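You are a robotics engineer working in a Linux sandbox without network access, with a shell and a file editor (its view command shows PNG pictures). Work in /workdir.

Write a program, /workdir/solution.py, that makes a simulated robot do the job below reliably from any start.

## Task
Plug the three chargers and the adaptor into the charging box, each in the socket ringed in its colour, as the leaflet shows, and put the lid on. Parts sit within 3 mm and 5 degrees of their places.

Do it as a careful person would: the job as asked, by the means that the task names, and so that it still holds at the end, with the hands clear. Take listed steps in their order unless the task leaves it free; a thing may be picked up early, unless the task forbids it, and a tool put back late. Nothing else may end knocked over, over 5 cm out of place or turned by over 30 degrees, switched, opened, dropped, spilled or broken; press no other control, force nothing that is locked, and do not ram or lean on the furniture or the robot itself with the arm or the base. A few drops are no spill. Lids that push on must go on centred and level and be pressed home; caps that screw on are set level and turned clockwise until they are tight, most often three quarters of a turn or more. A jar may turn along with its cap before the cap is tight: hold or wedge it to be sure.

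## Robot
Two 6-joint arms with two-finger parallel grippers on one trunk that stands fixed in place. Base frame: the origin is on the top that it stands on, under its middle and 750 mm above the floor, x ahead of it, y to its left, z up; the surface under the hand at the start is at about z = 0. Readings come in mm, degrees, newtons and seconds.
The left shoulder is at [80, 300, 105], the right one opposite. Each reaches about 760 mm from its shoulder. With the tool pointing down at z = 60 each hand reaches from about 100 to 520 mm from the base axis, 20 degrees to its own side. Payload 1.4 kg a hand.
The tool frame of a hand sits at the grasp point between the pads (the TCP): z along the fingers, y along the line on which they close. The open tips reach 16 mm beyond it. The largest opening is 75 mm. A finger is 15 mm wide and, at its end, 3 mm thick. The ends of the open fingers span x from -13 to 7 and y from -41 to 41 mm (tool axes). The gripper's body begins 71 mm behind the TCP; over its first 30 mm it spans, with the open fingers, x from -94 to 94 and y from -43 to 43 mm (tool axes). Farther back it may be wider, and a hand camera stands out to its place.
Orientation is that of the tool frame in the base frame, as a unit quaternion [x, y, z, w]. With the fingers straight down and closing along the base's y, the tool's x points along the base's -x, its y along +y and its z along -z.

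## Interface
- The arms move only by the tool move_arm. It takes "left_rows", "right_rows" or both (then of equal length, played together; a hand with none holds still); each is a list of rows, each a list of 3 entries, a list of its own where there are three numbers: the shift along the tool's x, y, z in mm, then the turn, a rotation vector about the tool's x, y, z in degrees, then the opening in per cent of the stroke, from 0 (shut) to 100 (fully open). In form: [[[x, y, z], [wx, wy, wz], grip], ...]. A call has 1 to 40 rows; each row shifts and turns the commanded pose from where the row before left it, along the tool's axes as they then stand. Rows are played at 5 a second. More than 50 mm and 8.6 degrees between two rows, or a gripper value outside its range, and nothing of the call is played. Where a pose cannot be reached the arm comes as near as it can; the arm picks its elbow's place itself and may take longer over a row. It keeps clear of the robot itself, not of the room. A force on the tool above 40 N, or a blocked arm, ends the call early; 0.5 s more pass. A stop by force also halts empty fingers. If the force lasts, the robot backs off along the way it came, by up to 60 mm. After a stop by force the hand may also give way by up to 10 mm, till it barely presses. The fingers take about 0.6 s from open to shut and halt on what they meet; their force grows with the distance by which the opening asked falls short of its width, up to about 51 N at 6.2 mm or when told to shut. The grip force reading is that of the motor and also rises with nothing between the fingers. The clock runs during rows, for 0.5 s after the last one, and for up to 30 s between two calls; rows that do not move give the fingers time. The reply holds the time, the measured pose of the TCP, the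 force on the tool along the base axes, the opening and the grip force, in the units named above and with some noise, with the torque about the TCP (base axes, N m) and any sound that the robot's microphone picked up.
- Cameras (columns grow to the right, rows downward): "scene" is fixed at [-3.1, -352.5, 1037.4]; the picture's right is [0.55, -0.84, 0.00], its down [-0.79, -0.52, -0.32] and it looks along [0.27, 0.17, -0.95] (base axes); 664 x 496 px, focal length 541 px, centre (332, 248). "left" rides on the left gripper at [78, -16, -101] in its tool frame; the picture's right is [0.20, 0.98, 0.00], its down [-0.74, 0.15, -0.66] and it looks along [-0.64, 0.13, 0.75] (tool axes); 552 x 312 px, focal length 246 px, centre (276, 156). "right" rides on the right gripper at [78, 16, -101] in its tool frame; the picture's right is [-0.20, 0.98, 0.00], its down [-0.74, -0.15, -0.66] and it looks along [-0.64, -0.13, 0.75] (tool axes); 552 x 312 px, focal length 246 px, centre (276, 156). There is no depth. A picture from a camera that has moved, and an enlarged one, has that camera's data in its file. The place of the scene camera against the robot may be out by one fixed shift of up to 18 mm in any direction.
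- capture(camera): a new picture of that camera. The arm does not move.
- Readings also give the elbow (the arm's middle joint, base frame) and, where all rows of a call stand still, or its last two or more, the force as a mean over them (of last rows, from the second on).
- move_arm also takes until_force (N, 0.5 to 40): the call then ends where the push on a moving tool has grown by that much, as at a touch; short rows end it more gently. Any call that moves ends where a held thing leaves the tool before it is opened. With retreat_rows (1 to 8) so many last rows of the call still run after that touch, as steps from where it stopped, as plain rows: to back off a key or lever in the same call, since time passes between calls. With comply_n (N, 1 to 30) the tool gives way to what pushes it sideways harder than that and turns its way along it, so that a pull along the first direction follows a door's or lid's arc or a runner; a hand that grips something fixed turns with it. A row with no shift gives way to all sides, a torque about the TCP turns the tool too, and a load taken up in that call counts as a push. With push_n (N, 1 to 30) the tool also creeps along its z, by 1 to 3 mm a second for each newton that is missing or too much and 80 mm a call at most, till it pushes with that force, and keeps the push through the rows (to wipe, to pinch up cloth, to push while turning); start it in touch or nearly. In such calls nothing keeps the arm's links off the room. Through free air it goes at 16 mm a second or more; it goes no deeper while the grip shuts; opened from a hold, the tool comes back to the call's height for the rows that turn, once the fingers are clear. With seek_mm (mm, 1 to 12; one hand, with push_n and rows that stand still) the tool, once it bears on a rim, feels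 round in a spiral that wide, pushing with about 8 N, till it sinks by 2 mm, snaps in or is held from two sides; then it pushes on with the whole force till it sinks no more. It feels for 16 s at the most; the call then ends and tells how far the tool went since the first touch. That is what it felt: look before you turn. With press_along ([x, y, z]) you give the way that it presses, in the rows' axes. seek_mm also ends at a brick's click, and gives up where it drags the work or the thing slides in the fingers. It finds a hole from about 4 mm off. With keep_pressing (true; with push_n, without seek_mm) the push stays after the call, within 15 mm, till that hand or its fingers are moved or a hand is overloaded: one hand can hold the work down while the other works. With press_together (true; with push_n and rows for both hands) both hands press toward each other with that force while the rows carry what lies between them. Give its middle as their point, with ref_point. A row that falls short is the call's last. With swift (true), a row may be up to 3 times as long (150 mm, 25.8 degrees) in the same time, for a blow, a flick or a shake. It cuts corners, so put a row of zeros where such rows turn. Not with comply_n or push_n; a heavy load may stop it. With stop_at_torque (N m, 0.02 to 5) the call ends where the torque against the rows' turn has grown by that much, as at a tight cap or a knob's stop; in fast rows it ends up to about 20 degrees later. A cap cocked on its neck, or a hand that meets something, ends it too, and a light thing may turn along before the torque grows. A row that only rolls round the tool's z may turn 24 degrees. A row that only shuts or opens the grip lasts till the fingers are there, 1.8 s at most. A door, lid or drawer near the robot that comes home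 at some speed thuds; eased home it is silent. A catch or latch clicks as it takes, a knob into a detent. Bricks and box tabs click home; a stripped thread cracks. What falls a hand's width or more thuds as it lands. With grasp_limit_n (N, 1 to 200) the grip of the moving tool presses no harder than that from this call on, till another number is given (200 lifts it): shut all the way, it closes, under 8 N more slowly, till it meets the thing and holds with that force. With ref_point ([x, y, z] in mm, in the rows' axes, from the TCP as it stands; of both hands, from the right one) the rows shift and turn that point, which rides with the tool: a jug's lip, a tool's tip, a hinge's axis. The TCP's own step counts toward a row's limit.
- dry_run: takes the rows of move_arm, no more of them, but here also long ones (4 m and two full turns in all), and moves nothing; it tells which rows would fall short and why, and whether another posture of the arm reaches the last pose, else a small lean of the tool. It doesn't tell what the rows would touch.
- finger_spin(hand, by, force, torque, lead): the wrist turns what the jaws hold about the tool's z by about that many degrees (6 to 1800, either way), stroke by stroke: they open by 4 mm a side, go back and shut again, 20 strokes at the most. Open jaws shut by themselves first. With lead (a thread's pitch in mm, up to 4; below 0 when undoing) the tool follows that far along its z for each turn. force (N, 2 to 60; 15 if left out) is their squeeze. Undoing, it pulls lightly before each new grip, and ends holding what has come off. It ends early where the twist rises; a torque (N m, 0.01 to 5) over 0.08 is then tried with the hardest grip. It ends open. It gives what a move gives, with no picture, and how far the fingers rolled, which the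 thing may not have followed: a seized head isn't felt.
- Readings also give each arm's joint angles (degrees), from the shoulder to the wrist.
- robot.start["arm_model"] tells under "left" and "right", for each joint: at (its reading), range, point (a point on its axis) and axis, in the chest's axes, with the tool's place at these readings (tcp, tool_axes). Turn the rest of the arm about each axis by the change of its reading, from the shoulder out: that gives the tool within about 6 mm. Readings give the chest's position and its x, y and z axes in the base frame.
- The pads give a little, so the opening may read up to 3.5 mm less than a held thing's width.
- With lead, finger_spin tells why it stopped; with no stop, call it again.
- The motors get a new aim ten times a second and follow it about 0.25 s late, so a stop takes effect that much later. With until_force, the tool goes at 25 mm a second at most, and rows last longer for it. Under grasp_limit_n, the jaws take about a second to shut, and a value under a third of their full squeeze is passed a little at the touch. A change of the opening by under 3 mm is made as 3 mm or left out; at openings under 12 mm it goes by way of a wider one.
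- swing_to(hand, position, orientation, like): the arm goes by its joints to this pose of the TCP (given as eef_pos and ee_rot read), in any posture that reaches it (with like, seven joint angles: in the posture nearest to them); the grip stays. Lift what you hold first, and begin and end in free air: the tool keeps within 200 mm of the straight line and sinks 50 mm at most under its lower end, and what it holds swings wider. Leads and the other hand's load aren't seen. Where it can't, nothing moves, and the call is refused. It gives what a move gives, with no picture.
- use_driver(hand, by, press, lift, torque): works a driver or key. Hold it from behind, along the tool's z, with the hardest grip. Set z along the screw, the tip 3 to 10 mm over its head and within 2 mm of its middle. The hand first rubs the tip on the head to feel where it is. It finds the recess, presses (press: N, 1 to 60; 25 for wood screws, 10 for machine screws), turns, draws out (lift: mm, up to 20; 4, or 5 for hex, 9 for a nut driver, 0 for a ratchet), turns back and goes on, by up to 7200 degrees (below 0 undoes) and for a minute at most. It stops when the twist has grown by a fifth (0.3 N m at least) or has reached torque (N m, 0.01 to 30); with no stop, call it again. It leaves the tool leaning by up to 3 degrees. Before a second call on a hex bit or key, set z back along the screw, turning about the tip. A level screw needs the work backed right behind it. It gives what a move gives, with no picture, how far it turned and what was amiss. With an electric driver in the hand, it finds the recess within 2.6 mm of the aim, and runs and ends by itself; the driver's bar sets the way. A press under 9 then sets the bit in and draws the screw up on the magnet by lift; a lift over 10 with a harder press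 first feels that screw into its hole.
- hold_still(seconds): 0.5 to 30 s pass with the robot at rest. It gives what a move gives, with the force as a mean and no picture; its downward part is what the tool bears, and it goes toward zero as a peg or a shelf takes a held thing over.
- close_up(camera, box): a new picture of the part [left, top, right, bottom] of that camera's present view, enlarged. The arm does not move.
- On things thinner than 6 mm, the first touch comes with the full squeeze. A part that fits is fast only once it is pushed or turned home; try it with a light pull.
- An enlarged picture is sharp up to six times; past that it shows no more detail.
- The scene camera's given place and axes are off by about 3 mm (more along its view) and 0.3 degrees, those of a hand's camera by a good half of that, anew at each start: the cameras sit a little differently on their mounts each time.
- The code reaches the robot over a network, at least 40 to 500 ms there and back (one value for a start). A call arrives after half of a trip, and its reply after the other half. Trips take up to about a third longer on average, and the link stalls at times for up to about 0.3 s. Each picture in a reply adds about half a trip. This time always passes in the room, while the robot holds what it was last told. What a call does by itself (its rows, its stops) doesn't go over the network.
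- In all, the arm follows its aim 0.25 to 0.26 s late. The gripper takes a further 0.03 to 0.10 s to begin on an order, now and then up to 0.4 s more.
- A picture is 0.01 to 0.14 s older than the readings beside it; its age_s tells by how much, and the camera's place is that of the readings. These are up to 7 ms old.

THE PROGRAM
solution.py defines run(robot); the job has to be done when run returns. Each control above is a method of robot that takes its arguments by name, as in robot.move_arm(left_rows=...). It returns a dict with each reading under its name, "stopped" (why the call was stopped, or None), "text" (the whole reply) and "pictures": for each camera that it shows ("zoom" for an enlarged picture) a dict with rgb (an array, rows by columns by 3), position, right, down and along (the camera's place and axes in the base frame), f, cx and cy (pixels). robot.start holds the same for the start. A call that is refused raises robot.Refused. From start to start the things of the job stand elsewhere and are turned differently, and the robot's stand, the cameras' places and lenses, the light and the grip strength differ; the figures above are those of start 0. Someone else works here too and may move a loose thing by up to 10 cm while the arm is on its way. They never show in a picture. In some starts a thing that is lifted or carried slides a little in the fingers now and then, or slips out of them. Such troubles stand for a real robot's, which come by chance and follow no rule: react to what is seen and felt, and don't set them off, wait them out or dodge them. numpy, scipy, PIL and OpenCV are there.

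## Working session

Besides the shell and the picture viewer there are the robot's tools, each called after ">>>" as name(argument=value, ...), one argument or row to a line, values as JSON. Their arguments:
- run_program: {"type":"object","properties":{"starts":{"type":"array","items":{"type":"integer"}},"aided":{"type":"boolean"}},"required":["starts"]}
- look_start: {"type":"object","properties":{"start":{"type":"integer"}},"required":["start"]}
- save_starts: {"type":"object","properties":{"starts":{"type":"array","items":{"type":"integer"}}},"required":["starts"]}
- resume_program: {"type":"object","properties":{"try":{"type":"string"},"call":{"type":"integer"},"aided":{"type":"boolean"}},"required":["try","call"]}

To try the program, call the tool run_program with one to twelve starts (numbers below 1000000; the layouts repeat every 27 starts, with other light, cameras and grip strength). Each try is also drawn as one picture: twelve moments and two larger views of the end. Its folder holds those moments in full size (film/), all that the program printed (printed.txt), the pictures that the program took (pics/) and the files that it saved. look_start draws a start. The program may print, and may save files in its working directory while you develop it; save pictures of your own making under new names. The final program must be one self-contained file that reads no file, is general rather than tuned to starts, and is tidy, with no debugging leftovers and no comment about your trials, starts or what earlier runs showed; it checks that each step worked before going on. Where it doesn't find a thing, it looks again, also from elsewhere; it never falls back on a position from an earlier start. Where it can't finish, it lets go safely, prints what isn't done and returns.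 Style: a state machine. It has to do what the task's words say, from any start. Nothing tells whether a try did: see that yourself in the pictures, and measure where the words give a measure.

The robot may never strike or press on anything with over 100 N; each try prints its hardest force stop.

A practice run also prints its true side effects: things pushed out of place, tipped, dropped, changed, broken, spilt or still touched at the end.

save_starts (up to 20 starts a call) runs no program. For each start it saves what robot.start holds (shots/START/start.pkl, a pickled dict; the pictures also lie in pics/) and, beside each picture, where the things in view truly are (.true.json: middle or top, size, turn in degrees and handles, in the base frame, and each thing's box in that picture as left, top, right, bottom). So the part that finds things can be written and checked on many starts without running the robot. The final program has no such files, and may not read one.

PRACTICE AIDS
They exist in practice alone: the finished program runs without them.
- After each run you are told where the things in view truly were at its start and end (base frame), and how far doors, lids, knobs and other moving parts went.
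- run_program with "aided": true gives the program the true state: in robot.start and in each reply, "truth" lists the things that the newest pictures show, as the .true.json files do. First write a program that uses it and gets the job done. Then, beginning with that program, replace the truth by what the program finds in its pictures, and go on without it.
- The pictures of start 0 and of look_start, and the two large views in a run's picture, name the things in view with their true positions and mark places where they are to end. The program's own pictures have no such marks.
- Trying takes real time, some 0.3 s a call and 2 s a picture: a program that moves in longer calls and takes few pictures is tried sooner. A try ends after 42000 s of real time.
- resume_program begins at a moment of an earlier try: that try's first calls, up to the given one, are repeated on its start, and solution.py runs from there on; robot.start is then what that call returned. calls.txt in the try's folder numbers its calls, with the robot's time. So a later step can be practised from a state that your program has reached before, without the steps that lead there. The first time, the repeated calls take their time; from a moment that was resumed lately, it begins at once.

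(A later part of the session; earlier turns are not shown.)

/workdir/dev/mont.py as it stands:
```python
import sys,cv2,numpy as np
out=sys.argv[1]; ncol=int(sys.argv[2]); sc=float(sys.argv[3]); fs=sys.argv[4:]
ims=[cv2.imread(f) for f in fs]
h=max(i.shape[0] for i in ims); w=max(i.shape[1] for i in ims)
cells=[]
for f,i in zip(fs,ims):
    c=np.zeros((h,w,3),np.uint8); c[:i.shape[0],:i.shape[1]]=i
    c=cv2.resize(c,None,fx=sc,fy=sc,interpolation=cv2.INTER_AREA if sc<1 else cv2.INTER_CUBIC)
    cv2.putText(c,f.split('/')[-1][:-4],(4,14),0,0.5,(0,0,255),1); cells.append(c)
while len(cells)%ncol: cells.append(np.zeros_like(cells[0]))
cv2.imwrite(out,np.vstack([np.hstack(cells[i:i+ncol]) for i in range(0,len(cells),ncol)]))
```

View /workdir/runs/091_start483/film.png

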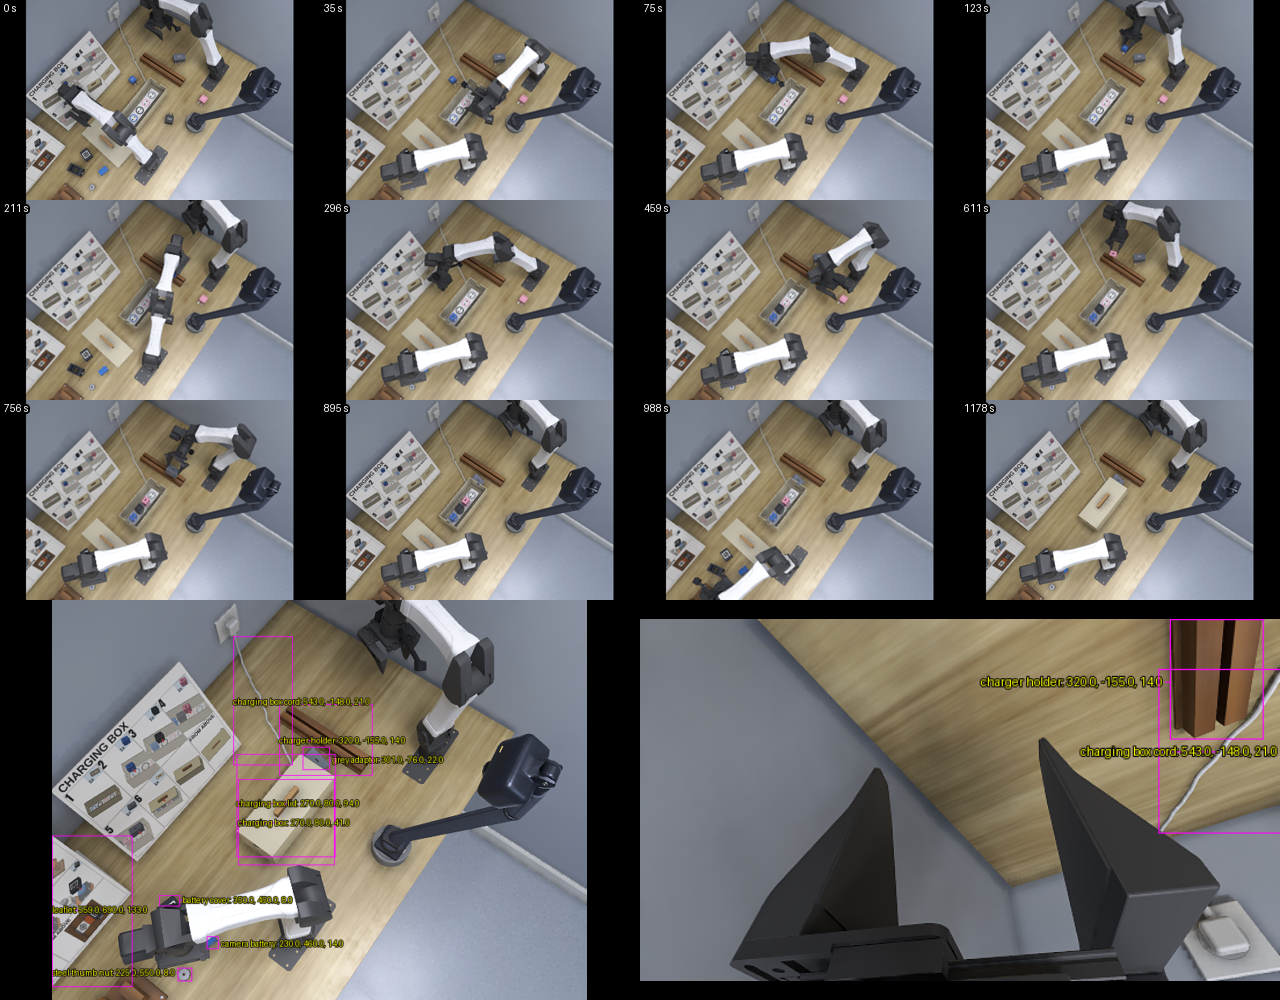

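```bash
cd /workdir && ls runs/091_start483/pics | grep png | awk -F_ '$1>=440' | tr '\n' ' '; echo; awk '$1>=455' runs/091_start483/calls.txt | awk '{printf "%s:%s:%s ", $1,$2,$4}'; echo
```

```text
445_zoom.png 446_zoom.png 449_zoom.png 453_zoom.png 458_zoom.png 462_zoom.png 465_zoom.png 468_zoom.png 482_scene.png 483_zoom.png 484_zoom.png 485_zoom.png 486_zoom.png 487_zoom.png 488_zoom.png 491_zoom.png 492_zoom.png 493_right.png 494_zoom.png 495_zoom.png 496_zoom.png 498_zoom.png 499_zoom.png 500_zoom.png 502_zoom.png 503_zoom.png 504_right.png 505_zoom.png 506_zoom.png 507_zoom.png 508_zoom.png 509_zoom.png 510_zoom.png 518_scene.png 519_zoom.png 520_zoom.png 521_zoom.png 522_zoom.png 523_zoom.png 524_zoom.png 527_scene.png 528_zoom.png 529_zoom.png 530_zoom.png 531_zoom.png 532_zoom.png 533_zoom.png 536_scene.png 537_zoom.png 538_zoom.png 539_zoom.png 540_zoom.png 541_zoom.png 542_zoom.png 545_left.png 546_left.png 547_zoom.png 548_zoom.png 549_zoom.png 550_zoom.png 551_zoom.png 552_zoom.png 556_zoom.png 560_zoom.png 565_zoom.png 570_zoom.png 573_zoom.png 577_zoom.png 582_zoom.png 586_zoom.png 590_zoom.png 594_zoom.png 605_zoom.png 608_zoom.png 612_zoom.png 615_zoom.png 619_zoom.png 624_zoom.png 627_zoom.png 632_left.png 636_left.png 639_zoom.png 641_zoom.png 657_zoom.png 660_zoom.png 
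455:852.8:close_up 456:859.1:close_up 457:865.8:close_up 458:868.1:close_up 459:870.5:close_up 460:872.9:close_up 461:884.8:move_arm 462:885.8:move_arm 463:887.2:move_arm 464:888.3:move_arm 465:889.5:move_arm 466:894.5:move_arm 467:894.7:capture 468:895.1:close_up 469:896.8:close_up 470:898.6:close_up 471:903.4:close_up 472:905.7:close_up 473:908.0:close_up 474:913.5:move_arm 475:916.3:move_arm 476:916.4:capture 477:916.9:close_up 478:919.4:close_up 479:921.9:close_up 480:924.2:close_up 481:926.6:close_up 482:928.4:close_up 483:934.6:move_arm 484:937.3:move_arm 485:937.4:capture 486:937.9:close_up 487:940.4:close_up 488:945.4:close_up 489:948.0:close_up 490:950.4:close_up 491:952.9:close_up 492:959.8:move_arm 493:963.6:move_arm 494:963.8:capture 495:964.0:capture 496:964.4:close_up 497:968.8:close_up 498:973.4:close_up 499:978.0:close_up 500:982.1:close_up 501:983.9:close_up 502:988.1:move_arm 503:995.8:move_arm 504:995.9:close_up 505:1002.9:dry_run 506:1004.4:move_arm 507:1007.6:move_arm 508:1007.7:close_up 509:1009.1:move_arm 510:1010.2:move_arm 511:1011.2:move_arm 512:1013.8:move_arm 513:1014.0:close_up 514:1015.2:move_arm 515:1016.2:move_arm 516:1018.0:move_arm 517:1019.7:move_arm 518:1019.8:close_up 519:1021.4:dry_run 520:1027.7:move_arm 521:1027.8:close_up 522:1044.7:dry_run 523:1046.8:move_arm 524:1046.9:close_up 525:1048.3:move_arm 526:1049.3:move_arm 527:1050.4:move_arm 528:1051.4:move_arm 529:1051.5:close_up 530:1053.1:move_arm 531:1054.1:move_arm 532:1055.1:move_arm 533:1055.3:close_up 534:1056.6:move_arm 535:1057.7:move_arm 536:1058.7:move_arm 537:1058.8:close_up 538:1060.2:move_arm 539:1061.2:move_arm 540:1063.6:move_arm 541:1063.8:close_up 542:1064.2:dry_run 543:1066.0:move_arm 544:1067.9:move_arm 545:1069.7:move_arm 546:1071.6:move_arm 547:1073.4:move_arm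 548:1075.6:move_arm 549:1077.1:move_arm 550:1078.3:move_arm 551:1079.9:move_arm 552:1080.1:close_up 553:1081.7:move_arm 554:1085.7:move_arm 555:1085.8:close_up 556:1086.2:dry_run 557:1091.2:move_arm 558:1092.4:move_arm 559:1092.6:close_up 560:1096.2:move_arm 561:1099.2:move_arm 562:1099.3:close_up 563:1104.1:move_arm 564:1106.7:move_arm 565:1106.9:close_up 566:1111.5:move_arm 567:1117.8:move_arm 568:1119.2:move_arm 569:1120.3:move_arm 570:1120.4:close_up 571:1122.0:move_arm 572:1126.5:move_arm 573:1126.6:close_up 574:1128.0:move_arm 575:1129.0:move_arm 576:1130.1:move_arm 577:1131.9:move_arm 578:1132.0:capture 579:1133.2:move_arm 580:1134.7:move_arm 581:1136.3:move_arm 582:1136.4:capture 583:1136.8:dry_run 584:1141.9:move_arm 585:1142.0:close_up 586:1143.7:move_arm 587:1143.8:close_up 588:1145.4:move_arm 589:1146.4:move_arm 590:1147.9:move_arm 591:1149.1:move_arm 592:1149.2:dry_run 593:1157.9:move_arm 594:1158.0:dry_run 595:1159.8:move_arm 596:1161.7:move_arm 597:1163.5:move_arm 598:1165.7:move_arm 599:1167.2:move_arm 600:1168.6:move_arm 601:1170.0:move_arm 602:1170.2:close_up 603:1176.1:move_arm 604:1177.3:move_arm 605:1177.5:close_up 
```

```bash
cd /workdir && wc -l src/*.py && grep -n "^class \|^def \|    def " solution.py | sed -n 1,400p | awk -F: '{printf "%s:%s\n",$1,$2}' | cut -c1-100 | tail -130
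```

```text
   174 src/10_geometry.py
   121 src/30_kinematics.py
   103 src/35_things.py
   211 src/40_arm.py
   315 src/50_vision.py
   337 src/55_eyes.py
   401 src/60_planning.py
   713 src/70_job.py
  2375 total
944:class TableMap
950:    def __init__(self)
956:    def note(self, view, solids)
971:    def find_ends(self)
989:    def room(self, points)
995:    def ends_unseen(self, points)
1000:    def is_bare(self, points)
1004:    def bare_spots(self, radius)
1009:def stencils(thing, cells)
1011:    def stencil(wanted, unwanted)
1031:def likely_spots(view, thing, free, count)
1058:class Eyes
1063:    def __init__(self, link, world)
1073:    def register(self)
1079:    def camera_pose(self, camera)
1083:    def view(self, camera, around=None, sharpest=3.0)
1103:    def doubt(self, camera, frame, shifts, turns)
1112:    def others(self, thing)
1121:    def grounded(self, fit)
1135:    def fit(self, camera, view, thing, start, shifts, turns)
1141:    def plug_guesses(self, view, plug, point, faces)
1145:        def on_ray(height)
1163:    def proof(fit)
1171:    def best_rest(self, camera, view, plug, point, faces, height=0.3, tilt=0.5)
1185:    def identify(self, camera, plug, point, odd_poses=False)
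1197:    def locate(self, camera, thing, guess, shifts, turns)
1205:    def lid_on_rim(self, camera, view)
1216:    def search(self, camera, view, thing, odd_poses=False)
1242:    def track(self, camera, thing, shifts, turns, near=None)
1248:    def held(self, arm, view, shifts, turns)
1255:    def sign_of_pins(fit)
1270:class World
1273:    def __init__(self, arms)
1281:    def things(self, without=())
1286:    def solids(self, without=())
1293:    def over_box(self, point)
1296:    def covered(self)
1300:    def floors(self, plug, point)
1310:    def astray(self, thing, place)
1315:    def in_holder(self, thing)
1318:    def seats(self, thing)
1325:    def socket_under(self, thing)
1333:    def plugged_in(self, plug, seat)
1338:    def distance(self, points, radii, solids)
1349:    def room_for(self, thing, where, without=())
1354:    def room(self, arm, q, opening, without=(), load=None)
1372:def raised(world, arm, q, height, gain=0.0)
1392:def route(world, arm, goal, wanted=20.0)
1396:    def drawn_in(q, posture)
1399:    def candidates()
1431:def viewpoints(world, arm, targets, distances, clutter=CLUTTER)
1454:class Grasp
1460:    def __init__(self, frame, width, cost=0.0, slack=0.0)
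1463:    def opening(self, spare)
1466:    def squared(self, frame)
1474:def plug_grasps(plug, cramped)
1492:def skewed(grasps)
1499:def lengthwise(plug)
1510:def top_presses(plug)
1516:def lid_grasps()
1523:class Station
1530:    def __init__(self, kind, where, cost=0.0)
1535:def grasp_costs(world, arm, thing, stations, grasps, leeway=0.0, lowest=1.5)
1583:class Regrasps
1590:    def __init__(self, world, thing, with_table, leeway, askew)
1609:    def costs_for(self, arm, stations, grasps)
1612:    def holder_stations(self)
1622:    def table_stations(self)
1646:    def first_grasp(self, favourite=None, bias=0.0)
1654:    def next_station(self, arm, grasp, may_end=True)
1665:class Job
1672:    def __init__(self, robot)
1687:    def part(self)
1692:    def move(self, arm, q)
1700:    def park(self, arm)
1704:    def stand_aside(self, yaws)
1708:    def travel(self, arm, q)
1715:    def look_at(self, arm, targets, distances, near=None, clutter=CLUTTER, anew=False)
1728:    def lift(self, arm, height)
1736:    def hand_for(self, where, above=0.0)
1740:    def hover(self, tool, height, least=30)
1746:    def commit(self, tool)
1754:    def let_go(self, spare, height)
1764:    def missing(self)
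1769:    def lose(self, thing, what)
1775:    def found(self, thing, fit, where)
1794:    def look_round(self, camera)
1798:        def find(things)
1808:    def begin(self)
1813:    def survey(self)
1823:    def sweep(self)
1834:    def scout(self)
1861:    def scout_at(self, targets)
1874:    def calibrate(self, arm)
1892:    def refine(self, thing, shifts, turns, near=None)
1899:    def measure_box(self, view)
1910:    def overlook(self, thing, where, shifts, turns)
1923:    def follow(self, thing, shifts, turns, near=None)
1931:    def cheapest(self, choice, holding=False)
1941:    def choose(self)
1966:    def inspect(self)
1981:    def inspect_lid(self, near, anew)
1990:    def inspect_plug(self, near, anew)
2005:    def sight_box(self)
2019:    def take(self)
2047:    def check_hold(self, view=None)
2074:    def weigh_ends(self, sign)
2085:    def bring(self)
2098:    def set_down(self)
2125:    def height_over(self, where)
2128:    def feel_for_slot(self, where)
2144:    def aim(self, seat)
2154:    def insert(self)
2179:    def bear_down(self, point, hardest)
2191:    def push_home(self)
2199:    def check_plug(self)
2214:    def press_top(self)
2240:    def rock(self, reach)
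2250:    def lid_miss(self, where)
2256:    def cover(self)
2279:    def check_lid(self)
2297:    def next_part(self)
2304:    def count_setback(self, what, weight=1.0)
2310:    def recover(self, setback)
2321:    def withdraw(self)
2335:    def put_back(self)
2346:    def lay_down(self)
2357:    def finish(self)
2362:    def report(self)
2368:def run(robot)
```

```bash
cd /workdir && sed -n 1665,2375p solution.py
```

```text
class Job:
    """The state machine: each state is a method that returns the next state."""

    PATIENCE = 20  # setbacks with one part before the job is given up
    HOLD_PATIENCE = 4  # setbacks with one hold before the part is put back and taken anew
    ASIDE = ((50, -20), (-25, 40), (90, 85))  # yaws of the arms: what one pair hides of the scene, another shows

    def __init__(self, robot):
        self.link = Link(robot)
        self.arms = {side: Arm(self.link, side) for side in BASES}
        self.world = World(self.arms)
        self.eyes = Eyes(self.link, self.world)
        self.waiting = self.world.plugs + [self.world.lid]
        self.arm = self.grasp = self.station = self.seat = self.plan = self.inspected_by = None
        self.unseen = self.lost_at = self.attempt = None
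        self.setbacks = self.setbacks_before_hold = self.inspections = 0
        self.box_sighted = False
        self.open_box = None  # the box's pose in the scene camera before the lid hid it
        self.sight_errors = {side: np.zeros(2) for side in BASES}  # of the box's place as sighted for the lid
        self.last_resorts = [self.put_back, self.lay_down, self.report]

    @property
    def part(self):
        return self.waiting[0]

    # ------------------------------------------------------------ moves

    def move(self, arm, q):
        if joint_margin(q) < 0:
            raise Setback(f"the {arm.side} arm cannot reach its aim")
        arm.go(route(self.world, arm, q))
        distance, angle = gap(arm.tool(), arm.tool(q))
        if distance > 35 or angle > 10:
            raise Setback(f"the {arm.side} arm has not arrived")

    def park(self, arm):
        if np.abs(arm.joints() - arm.home).max() > 0.1:
            self.move(arm, arm.home)

    def stand_aside(self, yaws):
        for arm, yaw in zip(self.arms.values(), yaws):
            self.move(arm, arm.upright(yaw))

    def travel(self, arm, q):
        """Move an arm through free air, with the other one out of its way."""
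        for other in self.arms.values():
            if other is not arm:
                self.park(other)
        self.move(arm, q)

    def look_at(self, arm, targets, distances, near=None, clutter=CLUTTER, anew=False):
        """Bring the hand's camera over some points, anew from elsewhere; returns whether there was room for it."""
        q, costs = viewpoints(self.world, arm, targets, distances, clutter)
        if not len(q):
            return False
        costs += 0.5 * np.linalg.norm(q - (arm.joints() if near is None else near), axis=1)
        costs += self.world.chance.normal(0, 0.08 * self.setbacks, len(q))  # another try gets another view
        eyes = (arm.tool(q) @ arm.mount() - arm.tool() @ arm.mount())[:, :3, 3]
        self.travel(arm, q[np.argmin(costs + 5 * anew * (np.linalg.norm(eyes, axis=1) < 90))])
        if self.world.table.ends_unseen(targets):
            self.world.table.note(self.eyes.view(arm.side), self.eyes.others(None))
        return True

    def lift(self, arm, height):
        """Raise the tool straight up or, if the robot will not have that, away from its body."""
        height += arm.tool()[2, 3]
        for gain in (0.0, 2.5):
            arm.go(in_rows(raised(self.world, arm, arm.joints(), height, gain)))
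            if not self.link.fell_short:
                break

    def hand_for(self, where, above=0.0):
        """The tool's pose that puts what it holds some height above a pose."""
        return shift(z=above) @ where @ inverse(self.arm.in_hand)

    def hover(self, tool, height, least=30):
        """Bring the tool over a pose, as high as asked if its joints allow; returns how high."""
        height = self.arm.headroom(tool, height, least)
        self.travel(self.arm, self.arm.solve(shift(z=height) @ tool))
        return height

    def commit(self, tool):
        """Settle on the next pose of the tool, unless the robot would not go there."""
        if self.arm.allows([self.arm.solve(tool)]).all():
            self.attempt = tool
            return True
        self.world.shunned.append((self.arm, tool, np.inf))
        return False

    def let_go(self, spare, height):
        arm = self.arm
        arm.relax()
        arm.held.pose = arm.tool() @ arm.in_hand
        arm.set_opening(self.grasp.opening(spare))
        arm.held = self.attempt = None
        self.lift(arm, height)

    # ------------------------------------------------------------ looking round

    def missing(self):
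        world = self.world
        needed = [world.box, world.lid] + [world.holder] * bool(world.plugs) + world.plugs[::-1]
        return [thing for thing in needed if thing.pose is None][:1 if world.box.pose is None else None]

    def lose(self, thing, what):
        self.lost_at, self.box_sighted = thing.centre(), False
        thing.last_pose = thing.pose if thing.merit > Eyes.SURE else thing.last_pose
        thing.pose, thing.hunches, thing.merit = None, [], 0.0
        raise Setback(f"the {thing.name} part {what}")

    def found(self, thing, fit, where):
        """Take over a thing's new pose, unless another plug fits better there; returns whether it was taken."""
        rivals = [other for other in self.world.things([thing]) if isinstance(other, Plug) and isinstance(thing, Plug)
                  and np.linalg.norm(other.centre() - carry(where, thing.middle)) < 26]
        if any(other.merit > fit.merit for other in rivals):
            return False
        for other in rivals:
            other.pose, other.merit = None, 0.0
        before = thing.last_pose if thing.pose is None else thing.pose
        if isinstance(thing, Plug) and not thing.symmetric:
            if fit.pins()[0] > 20:
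                thing.trust = 0.6
            elif before is not None:  # with its pins hidden, it stays the way round that it was
                where = min((where, where @ thing.end_for_end), key=lambda option: gap(option, before)[1])
        thing.pose, thing.merit = where, max(thing.merit, fit.merit)
        if thing.first_pose is None:
            thing.first_pose = where
        return True

    def look_round(self, camera):
        """Search one view for all that is missing; returns the view and the cells that it shows bare."""
        world, view = self.world, self.eyes.view(camera)

        def find(things):
            for thing in things:
                if thing in self.missing() and (fit := self.eyes.search(camera, view, thing, self.lost_at is not None)):
                    self.found(thing, fit, self.eyes.grounded(fit))

        find([world.box, world.lid, world.holder])
        bare = world.table.note(view, self.eyes.others(None))
        find(world.plugs[::-1])
        return view, bare

    def begin(self):
        self.eyes.register()
        self.look_round("scene")
        return self.survey

    def survey(self):
        """Look for what is missing with the scene camera, past the arms in several places."""
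        self.unseen = np.ones(GRID.shape[:2], bool)
        for yaws in self.ASIDE:
            self.stand_aside(yaws)
            self.unseen &= ~self.look_round("scene")[1]
            if not self.missing():
                return self.choose
        return self.sweep if self.world.box.pose is None else self.scout

    def sweep(self):
        """Look for the box with the hands' cameras, from high over the table."""
        box = self.world.box
        for y in range(-450, 451, 150):
            arm = self.arms["left" if y >= 0 else "right"]
            if self.look_at(arm, np.array([(260, y, STRIP_TOP)]), (270, 320, 370), clutter=BOX_HEIGHT):
                if fit := self.eyes.search(arm.side, self.eyes.view(arm.side), box):
                    self.found(box, fit, self.eyes.grounded(fit))
                    return self.survey
        raise Setback("the box is not to be seen")

    def scout(self):
        """Look with the hands' cameras where something was glimpsed, or no view has shown bare wood."""
        world = self.world
        near = world.box.centre() if self.lost_at is None else self.lost_at
        reach = np.min([np.linalg.norm(GRID - base, axis=-1) for base in BASES.values()], 0)
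        worth = (reach < 640) * (GRID[..., 0] > 0) * np.exp(-(np.linalg.norm(GRID - near, axis=-1) / 320) ** 2)
        for block in world.solids():
            worth[block.distance(GRID + (0, 0, 8)) < 22] *= 0.0 if self.lost_at is None else 0.5
        visited = np.zeros(worth.shape, bool)
        for round_ in range(16):
            if not self.missing():
                return self.choose
            wanted = ndimage.binary_opening(self.unseen & world.table.within, iterations=2)
            promise = ndimage.gaussian_filter(wanted * worth, 40 / CELL)
            for merit, *place in [hunch for thing in self.missing() for hunch in thing.hunches] * (round_ % 3 < 2):
                promise[np.linalg.norm(GRID[..., :2] - place, axis=-1) < CELL] = 1 + merit
            spot = GRID.reshape(-1, 3)[np.where(visited, 0, promise).argmax()]
            around = np.linalg.norm(GRID - spot, axis=-1)
            visited |= around < 50
            self.unseen &= around > 35
            self.scout_at(GRID[(around < 35) | ((around < 70) & wanted)][::23] + (0, 0, 38))
        if self.missing():
            for thing in self.missing():
                thing.not_at, thing.hunches = [], []
            raise Setback("not found: " + ", ".join(thing.name for thing in self.missing()))
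        return self.choose

    def scout_at(self, targets):
        """Search one view of some points, with the nearer arm that can look there."""
        for arm in sorted(self.arms.values(), key=lambda arm: np.linalg.norm(targets.mean(0) - BASES[arm.side])):
            if len(viewpoints(self.world, arm, targets, (240, 300), 60)[0]):
                self.calibrate(arm)
                self.look_at(arm, targets, (240, 300), clutter=60)
                view, bare = self.look_round(arm.side)
                seen = in_sight(view, 20) & (np.linalg.norm(GRID - view.eye, axis=-1) < 380)
                for wall in self.world.box.solids()[:4]:
                    seen[seen] &= ~wall.hides(view.eye, GRID[seen] + (0, 0, 20), 0.0)
                self.unseen &= ~bare & ~ndimage.binary_erosion(seen, iterations=5)
                return

    def calibrate(self, arm):
        """Learn the arm's errors from views in very different postures: of the box, or of the lid that hides it."""
        mark, height = (self.world.lid, BOX_HEIGHT) if self.world.covered() else (self.world.box, STRIP_TOP)
        targets = carry(self.world.box.pose, [(0, y, height) for y in SOCKETS.values()])
        tried = []
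        while len(arm.sightings) < 6:
            q, costs = viewpoints(self.world, arm, targets, (190, 230, 280, 340))
            if len(tried) - len(arm.sightings) == 4 or not len(q):
                arm.forget()
                self.lose(mark, f"is not made out by the {arm.side} hand's camera")
            apart = [np.linalg.norm((q - seen) * (1.5, 1.5, 1.5, 1, 1.5, 0.6), axis=1) for seen in tried]
            novelty = np.min(apart, 0) if tried else 0
            tried.append(q[np.argmin(0.5 * costs - novelty + 0.1 * np.linalg.norm(q - arm.joints(), axis=1))])
            self.travel(arm, tried[-1])
            fit = self.eyes.fit(arm.side, self.eyes.view(arm.side), mark, mark.pose, 0.1, 0.1).scatter(4000).polish()
            if fit.merit > Eyes.PLAUSIBLE:
                arm.calibrate(mark.pose @ inverse(fit.pose) @ fit.view.pose)

    def refine(self, thing, shifts, turns, near=None):
        """Bring a thing's pose up to date in the hand's camera, if it is made out; returns the fit."""
        fit = self.eyes.track(self.arm.side, thing, (shifts, shifts, 0.3), (0.3, 0.3, turns), near)
        if fit.made_out():
            thing.pose = fit.pose
        return fit

    def measure_box(self, view):
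        """Bring the box's pose up to date from a hand camera's view, which may show only a part of it."""
        box = self.world.box
        for shifts, turns, needed in ((1.5, 0.4, 0.5), (8, 2, 0.6)):
            fit = self.eyes.fit(self.arm.side, view, box, box.pose, (shifts, shifts, 0.1), (0.1, 0.1, turns))
            weight, strength = fit.scatter(int(600 * shifts)).polish().edges()
            if strength > needed or (weight < 15 and shifts < 2):
                box.pose = fit.pose
                return
        self.lose(box, "is not where it was")

    def overlook(self, thing, where, shifts, turns):
        """The pose of the box or the lid in the scene camera, or None if it shows badly wherever the arms stand."""
        fits, corners = [], thing.corners(where)
        for yaws in self.ASIDE:
            self.stand_aside(yaws)
            view = self.eyes.view("scene", np.vstack([corners + 15, corners - 15]))
            fit = Fit(view, thing, where, Doubt(where, shifts, turns)).scatter(3000).polish()
            if fit.merit > Eyes.PLAUSIBLE or (fit.share() > 0.3 and fit.edges()[1] > 0.68):
                fits.append(fit)
            if fit.merit > Eyes.SURE + 0.1:
                break
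        return max(fits, key=lambda fit: fit.merit).pose if fits else None

    def follow(self, thing, shifts, turns, near=None):
        """Refine a thing's pose or give it up for lost; a plug that other things hide keeps its pose."""
        fit = self.refine(thing, shifts, turns, near)
        if not fit.made_out() and not (isinstance(thing, Plug) and fit.share() < 0.4):
            self.lose(thing, "is not where it was")

    # ------------------------------------------------------------ taking a part

    def cheapest(self, choice, holding=False):
        """The cheapest choice among plans for the part, made with no more effort and daring than it takes."""
        best = (np.inf,)
        for with_table, leeway, askew, called_for in Regrasps.EFFORTS:
            if best[0] + 1.5 * holding >= called_for and not (holding and askew):
                plan = Regrasps(self.world, self.part, with_table, leeway, askew)
                if (option := choice(plan))[0] <= best[0]:
                    best, self.plan = option, plan
        return best

    def choose(self):
        """Plan the way of the next part, and pick the arm that takes it."""
        if not self.waiting:
            return self.finish
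        if self.missing():
            return self.survey
        if self.arm and self.arm.held:
            return self.bring if self.setbacks - self.setbacks_before_hold < self.HOLD_PATIENCE else self.put_back
        if self.inspected_by and (seat := self.world.socket_under(self.part)) is not None:
            self.seat = inverse(self.world.box.pose) @ seat
            return self.press_top
        bias = (0, 1, 100)[min(self.inspections, 2)] if self.inspected_by else 0
        cost, self.arm, self.grasp = self.cheapest(lambda plan: plan.first_grasp(self.inspected_by, bias))
        if not np.isfinite(cost) and self.inspected_by:
            self.part.not_at += [self.part.centre()] * bool(self.part.merit < Eyes.SURE)
< truncated lines 292-393 >
...ers(arm.tool() @ before)
            view = self.eyes.view(arm.side, np.vstack([corners + 10, corners - 10]))
        fit, good_enough = self.eyes.held(arm, view, 1.0, 0.6), Eyes.SURE
        for shifts, turns in ((5, 8), (13, 12)):
            if fit.merit < good_enough or np.abs(fit.scores).max() > 2.5:
                wider = self.eyes.held(arm, view, shifts, turns)
                if wider.merit > fit.merit + 0.06 and wider.made_out() and arm.may_have_slid(wider.pose):
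                    fit, arm.gripped = wider, inverse(arm.tool()) @ wider.pose
                else:
                    good_enough = Eyes.PLAUSIBLE  # nothing points to a slide
        if fit.made_out():
            arm.in_hand = inverse(arm.tool()) @ fit.pose
            if isinstance(part, Plug) and not part.symmetric:
                self.weigh_ends(self.eyes.sign_of_pins(fit))
        distance, angle = gap(before, arm.in_hand)
        return distance > 4 or angle > 5

    def weigh_ends(self, sign):
        """Add to or take from the trust in which way round the held plug is."""
        arm, plug = self.arm, self.arm.held
        plug.trust = min(plug.trust + sign, 0.8)
        if plug.trust < -0.1:
            plug.trust = -plug.trust
            plug.pose, arm.as_taken, arm.gripped, arm.in_hand = (
                where @ plug.end_for_end for where in (plug.pose, arm.as_taken, arm.gripped, arm.in_hand))

    # ------------------------------------------------------------ putting it down

    def bring(self):
        """Choose where the held part goes next."""
        grasp = Grasp(inverse(self.arm.in_hand), self.grasp.width, slack=self.grasp.slack)
        may_end = self.part is not self.world.lid or self.box_sighted
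        cost, self.station = self.cheapest(lambda plan: plan.next_station(self.arm, grasp, may_end), holding=True)
        if not np.isfinite(cost):
            self.count_setback(f"there is no place to take the {self.part.name} part to")
            self.station = Station("holder" if self.world.in_holder(self.part) else "table", self.part.pose)
        if not self.commit(self.hand_for(self.station.pose)):
            return self.bring
        self.seat = inverse(self.world.box.pose) @ self.station.pose
        return {"socket": self.insert, "rim": self.cover}.get(self.station.kind, self.set_down)

    def set_down(self):
        """Stand the held plug in the holder's slot, or lay the held part on the table."""
        arm, part, holder, where = self.arm, self.part, self.world.holder, self.station.pose
        in_holder = self.station.kind == "holder"
        if in_holder:
            place = inverse(holder.pose) @ where
            spot = carry(where, list(itertools.product((-25, 25), (-12, 12), (1,))))
            if not self.look_at(arm, spot, (180, 210, 250), arm.solve(self.hand_for(where))):
                raise Setback(f"the {arm.side} arm finds no place to see the holder from")
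            self.follow(holder, 6, 1.5)
            where = holder.pose @ place
        self.hover(self.hand_for(where), PIN_LENGTH + 14)
        if self.check_hold():
            return self.bring
        if in_holder:
            self.refine(holder, 1, 0.3, where[:3, 3])
            where = self.feel_for_slot(holder.pose @ place)
        else:
            arm.settle(self.hand_for(where, 20 + self.grasp.slack), 1.5, 2)
        arm.line(self.hand_for(where, -5), 2.5, until_force=8)
        if self.height_over(where) > (9 if in_holder else 13 + self.grasp.slack):
            raise Setback(f"the {part.name} part met something on its way down")
        self.let_go(4.5, 45)
        part.pose = where
        self.count_setback(f"the {part.name} part gets no nearer to its place", 0.5)
        return self.choose

    def height_over(self, where):
        return (self.arm.tool() @ self.arm.in_hand - where)[2, 3]

    def feel_for_slot(self, where):
        """Dip the pins lightly, a little to either side if they meet a rail; returns the pose that they enter."""
        for aside in (0, 3.5, -3.5, 7, -7):
            tried = where @ shift(y=aside)
            self.arm.settle(self.hand_for(tried, PIN_LENGTH + 5), 0.8)
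            for height in (PIN_LENGTH - 4, 7):  # the first step takes up the joints' friction
                if self.arm.line(self.hand_for(tried, height), 2.5, until_force=6):
                    break
            if self.height_over(tried) < PIN_LENGTH - 6:
                return tried
            self.arm.relax()
            self.lift(self.arm, 12)
            if self.check_hold():
                break
        raise Setback(f"the {self.part.name} plug does not find the holder's slot")

    def aim(self, seat):
        """Measure the held plug and the box in one picture; returns the plug's height over its seat."""
        arm, box = self.arm, self.world.box
        body = arm.held.solids(arm.tool() @ arm.in_hand)[0]
        around = np.vstack([body.corners(), carry(box.pose @ seat, Block((-75, -35, 0), (75, 35, 0)).corners())])
        view = self.eyes.view(arm.side, around)
        self.check_hold(view)
        self.measure_box(view)
        return (inverse(box.pose @ seat) @ arm.tool() @ arm.in_hand)[2, 3]

    def insert(self):
        """Bring the pins into their holes by sight."""
        arm, box = self.arm, self.world.box
        seat, before = self.seat, arm.in_hand
        top = self.hover(self.hand_for(box.pose @ seat), PIN_LENGTH + 55)
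        self.aim(seat)
        if gap(before, arm.in_hand)[1] > 5:
            return self.bring
        arm.settle(self.hand_for(box.pose @ seat, top - 3), 1.5, 2)
        arm.settle(self.hand_for(box.pose @ seat, min(top - 3, PIN_LENGTH + 22)), 1.0, 2, 8)
        heights = (12, 6, 2)
        for aside in ((0, 0), (0, 0), (0, 1.5), (0, -1.5), (1.5, 0), (-1.5, 0)):
            for height in heights:
                self.aim(seat)
                arm.settle(self.hand_for(box.pose @ seat @ shift(*aside), PIN_LENGTH + height), 0.8, 3, 5)
            self.link.sounds = ""
            arm.line(self.hand_for(box.pose @ seat @ shift(*aside)), 3, until_force=10)
            if self.aim(seat) < PIN_LENGTH - 3:
                return self.push_home
            self.lift(arm, 18)
            heights = (6, 2)
        if not self.part.symmetric:
            self.weigh_ends(-0.5)
        raise Setback(f"the {self.part.name} plug does not find its holes")

    def bear_down(self, point, hardest):
        """Push straight down with a point of the tool, ever harder or till something snaps in; then ease off."""
        arm = self.arm
        rest, lead, force = arm.aimed, push_lead(arm.joints(), point), 0.0
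        forces = np.linspace(0, 1.7 * hardest, 24)
        most = forces[np.cumprod(arm.allows(rest + forces[1:, None] * lead)).sum()]
        while "snap" not in self.link.sounds and arm.push() < hardest - 2 and force < most:
            force = min(force + min(8, 1.2 * (hardest - arm.push())), most)
            if arm.steer(rest + force * lead, 4):
                return
        arm.steer(rest, 6)

    def push_home(self):
        """Push the plug till it snaps in; one that wedges in the grip is left to be pressed from above."""
        try:
            self.bear_down(self.arm.in_hand[:3, 3], 32)
        finally:
            self.let_go(2.5, 45)
        return self.check_plug

    def check_plug(self):
        """See that the plug stands in its socket, all the way down."""
        plug, box = self.part, self.world.box
        plug.pose = box.pose @ self.seat
        snapped = "snap" in self.link.sounds
        fit = self.eyes.track(self.arm.side, plug, (0.5, 0.5, 4 if snapped else 8), 1.0)
        proud = (fit.pose - plug.pose)[2, 3]
        if fit.edges()[1] < 0.5:
            self.lose(plug, "is not in its socket")
        if proud > (4.0 if snapped else 1.5):
            plug.pose = shift(z=proud) @ plug.pose
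            return self.press_top
        self.world.plugged_in(plug, self.seat)
        return self.next_part

    def press_top(self):
        """Press a plug that stands proud of its socket home with the shut fingers."""
        plug, seat = self.part, self.world.box.pose @ self.seat
        self.count_setback(f"the {plug.name} plug does not go home")
        presses = top_presses(plug)
        costs = {arm: grasp_costs(self.world, arm, plug, [Station("top", seat)], presses)[0] + 3 * (arm is not self.arm)
                 for arm in self.arms.values()}
        arm = self.arm = min(costs, key=lambda arm: costs[arm].min())
        if not np.isfinite(costs[arm].min()):
            raise Setback(f"the top of the {plug.name} plug is out of reach")
        frame = presses[costs[arm].argmin()].frame
        self.calibrate(arm)
        self.hover(plug.pose @ frame, 40)
        self.attempt = seat @ frame
        self.follow(plug, 2, 1)
        arm.set_opening(0)
        arm.settle(shift(z=10) @ plug.pose @ frame, 1.0, 3, 8)
        self.link.sounds = ""
        arm.line(shift(z=-8) @ plug.pose @ frame, 3, until_force=8)
        self.bear_down((0, 0, FINGER_TIP), 36)
        arm.relax()
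        self.lift(arm, 45)
        arm.set_opening(STROKE)
        self.refine(self.world.box, 1.5, 0.4)
        return self.check_plug

    def rock(self, reach):
        """Slide the lid to and fro over the rim under a light push, so that its lip can drop in."""
        arm = self.arm
        lead = 8 * push_lead(arm.joints(), arm.in_hand[:3, 3])
        ways = [(0, 0), (0, 1), (0, -1), (0, 0), (1, 0), (-1, 0), (0, 0)]
        shifts = np.array([pose(None, self.station.pose[:3, :2] @ way * reach) for way in ways])
        corners = arm.solve(shifts @ arm.tool(arm.aimed)) + lead
        corners = [arm.aimed, *corners[arm.allows(corners)], arm.aimed]
        arm.play(np.vstack([np.linspace(a, b, 6)[1:] for a, b in zip(corners[:-1], corners[1:])]))

    def lid_miss(self, where):
        """How a pose of the lid lies beside its seat, and how high its middle and its highest corner are over it."""
        plate = self.world.lid.blocks[0].corners()
        misses = carry(where, plate) - carry(self.station.pose, plate)
        return misses.mean(0)[:2], misses[:, 2].mean(), misses[:, 2].max()

    def cover(self):
        """Lower the lid onto the box, work its lip inside the rim and press it home."""
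        arm, where = self.arm, self.station.pose
        self.link.sounds = ""
        top = self.hover(self.hand_for(where), 45, 18)
        if self.check_hold():
            return self.bring
        for reach in (5, 7, 9):
            arm.settle(self.hand_for(where, min(top, 25)), 1.5, 2, 8)
            self.check_hold()
            arm.settle(self.hand_for(where, LID_LIP + 5), 0.6, 4, 5)
            arm.line(self.hand_for(where, 2), 3, until_force=10)
            arm.line(self.hand_for(where, 0), 3, until_force=10)
            self.rock(reach)
            aside, height, _ = self.lid_miss(arm.tool() @ arm.in_hand)
            if np.linalg.norm(aside) < 4 and height < 1.5:
                break
            if reach < 9:
                self.lift(arm, 20)
        self.bear_down(arm.in_hand[:3, 3], 20)
        self.let_go(8, 30)
        return self.check_lid

    def check_lid(self):
        """See that the lid lies level, and that the scene camera has it centred on where it had the open box."""
        lid = self.part
        fit = self.eyes.track(self.arm.side, lid, (2, 2, 2.5), (1.5, 0.8, 0.8))
        self.box_sighted = False
        if not fit.made_out():
            self.lose(lid, "is not on the box")
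        lid.pose = fit.pose
        aside, height, highest = self.lid_miss(lid.pose)
        if self.open_box is not None:
            seat = shift(z=height) @ self.open_box @ self.seat
            if (seen := self.overlook(lid, seat, (6, 6, 0.5), 0.6)) is not None:
                self.sight_errors[self.arm.side] += (seen - seat)[:2, 3] - aside
                aside = (seen - seat)[:2, 3]
        if np.linalg.norm(aside) > 3.5 or height > 1.3 or highest > 4.5:
            raise Setback("the lid does not lie centred and flat on the box")
        return self.next_part

    def next_part(self):
        self.waiting.pop(0)
        self.world.shunned, self.setbacks = [], 0
        return self.choose

    # ------------------------------------------------------------ setbacks and the end

    def count_setback(self, what, weight=1.0):
        """Count a try that is made again without a new beginning."""
        self.setbacks += weight
        if self.setbacks >= self.PATIENCE:
            raise Setback(what)

    def recover(self, setback):
        """The state that follows a setback."""
        self.inspected_by = None
        if isinstance(setback, Blocked):
            self.world.table.keep_off = min(self.world.table.keep_off + 15, 60)
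        if self.setbacks < self.PATIENCE:
            self.setbacks += 1
            return self.withdraw
        print(f"Giving up: {setback}.")
        return self.last_resorts.pop(0)

    def withdraw(self):
        """Get the hands clear of whatever they were at."""
        for arm in self.arms.values():
            arm.relax()
            if arm.held is None and arm.opening == 0:
                arm.set_opening(arm.width() + 9)
            self.lift(arm, max(0, 130 - arm.tool()[2, 3]))
            if arm.held is not None:
                self.check_hold()
        if self.attempt is not None:
            self.world.shunned.append((self.arm, self.attempt, 1.5))
        self.attempt = None
        return self.choose

    def put_back(self):
        """Return what is in the hand to where it was taken."""
        arm = self.arm
        self.withdraw()
        if arm and arm.held:
            self.setbacks_before_hold = self.setbacks
            arm.gripped = arm.in_hand = arm.as_taken
            self.hover(self.hand_for(arm.held.pose), 50)
            arm.settle(self.hand_for(arm.held.pose, 32), 1.5, 2)
        return self.lay_down

    def lay_down(self):
        """Lower what is in the hand onto whatever lies under it, and let go."""
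        arm = self.arm
        if arm and arm.held:
            lowest = arm.held.corners(arm.tool() @ arm.in_hand)[:, 2].min()
            goal = shift(z=-lowest - 5) @ arm.tool()
            for force in (6, 4):  # the first stop may be due to the joints' friction
                arm.line(goal, 4, until_force=force)
            self.let_go(4.5, 60)
        return self.choose if self.setbacks < self.PATIENCE else self.finish

    def finish(self):
        for arm in self.arms.values():
            self.park(arm)
        return self.report

    def report(self):
        if self.waiting:
            print("Not done: " + ", ".join(f"the {part.name} part" for part in self.waiting) + ".")
        return None


def run(robot):
    job = Job(robot)
    state = job.begin
    while state:
        try:
            state = state()
        except Setback as setback:
            state = job.recover(setback)
```

```bash
cd /workdir && P=runs/091_start483/pics; python3 dev/mont.py view/m483a.png 4 0.55 $P/468_zoom.png $P/482_scene.png $P/483_zoom.png $P/518_scene.png $P/536_scene.png $P/545_left.png $P/547_zoom.png $P/552_zoom.png $P/556_zoom.png $P/560_zoom.png $P/565_zoom.png $P/570_zoom.png $P/573_zoom.png $P/577_zoom.png $P/582_zoom.png $P/586_zoom.png; ls view/m483a.png
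```

```text
view/m483a.png
```

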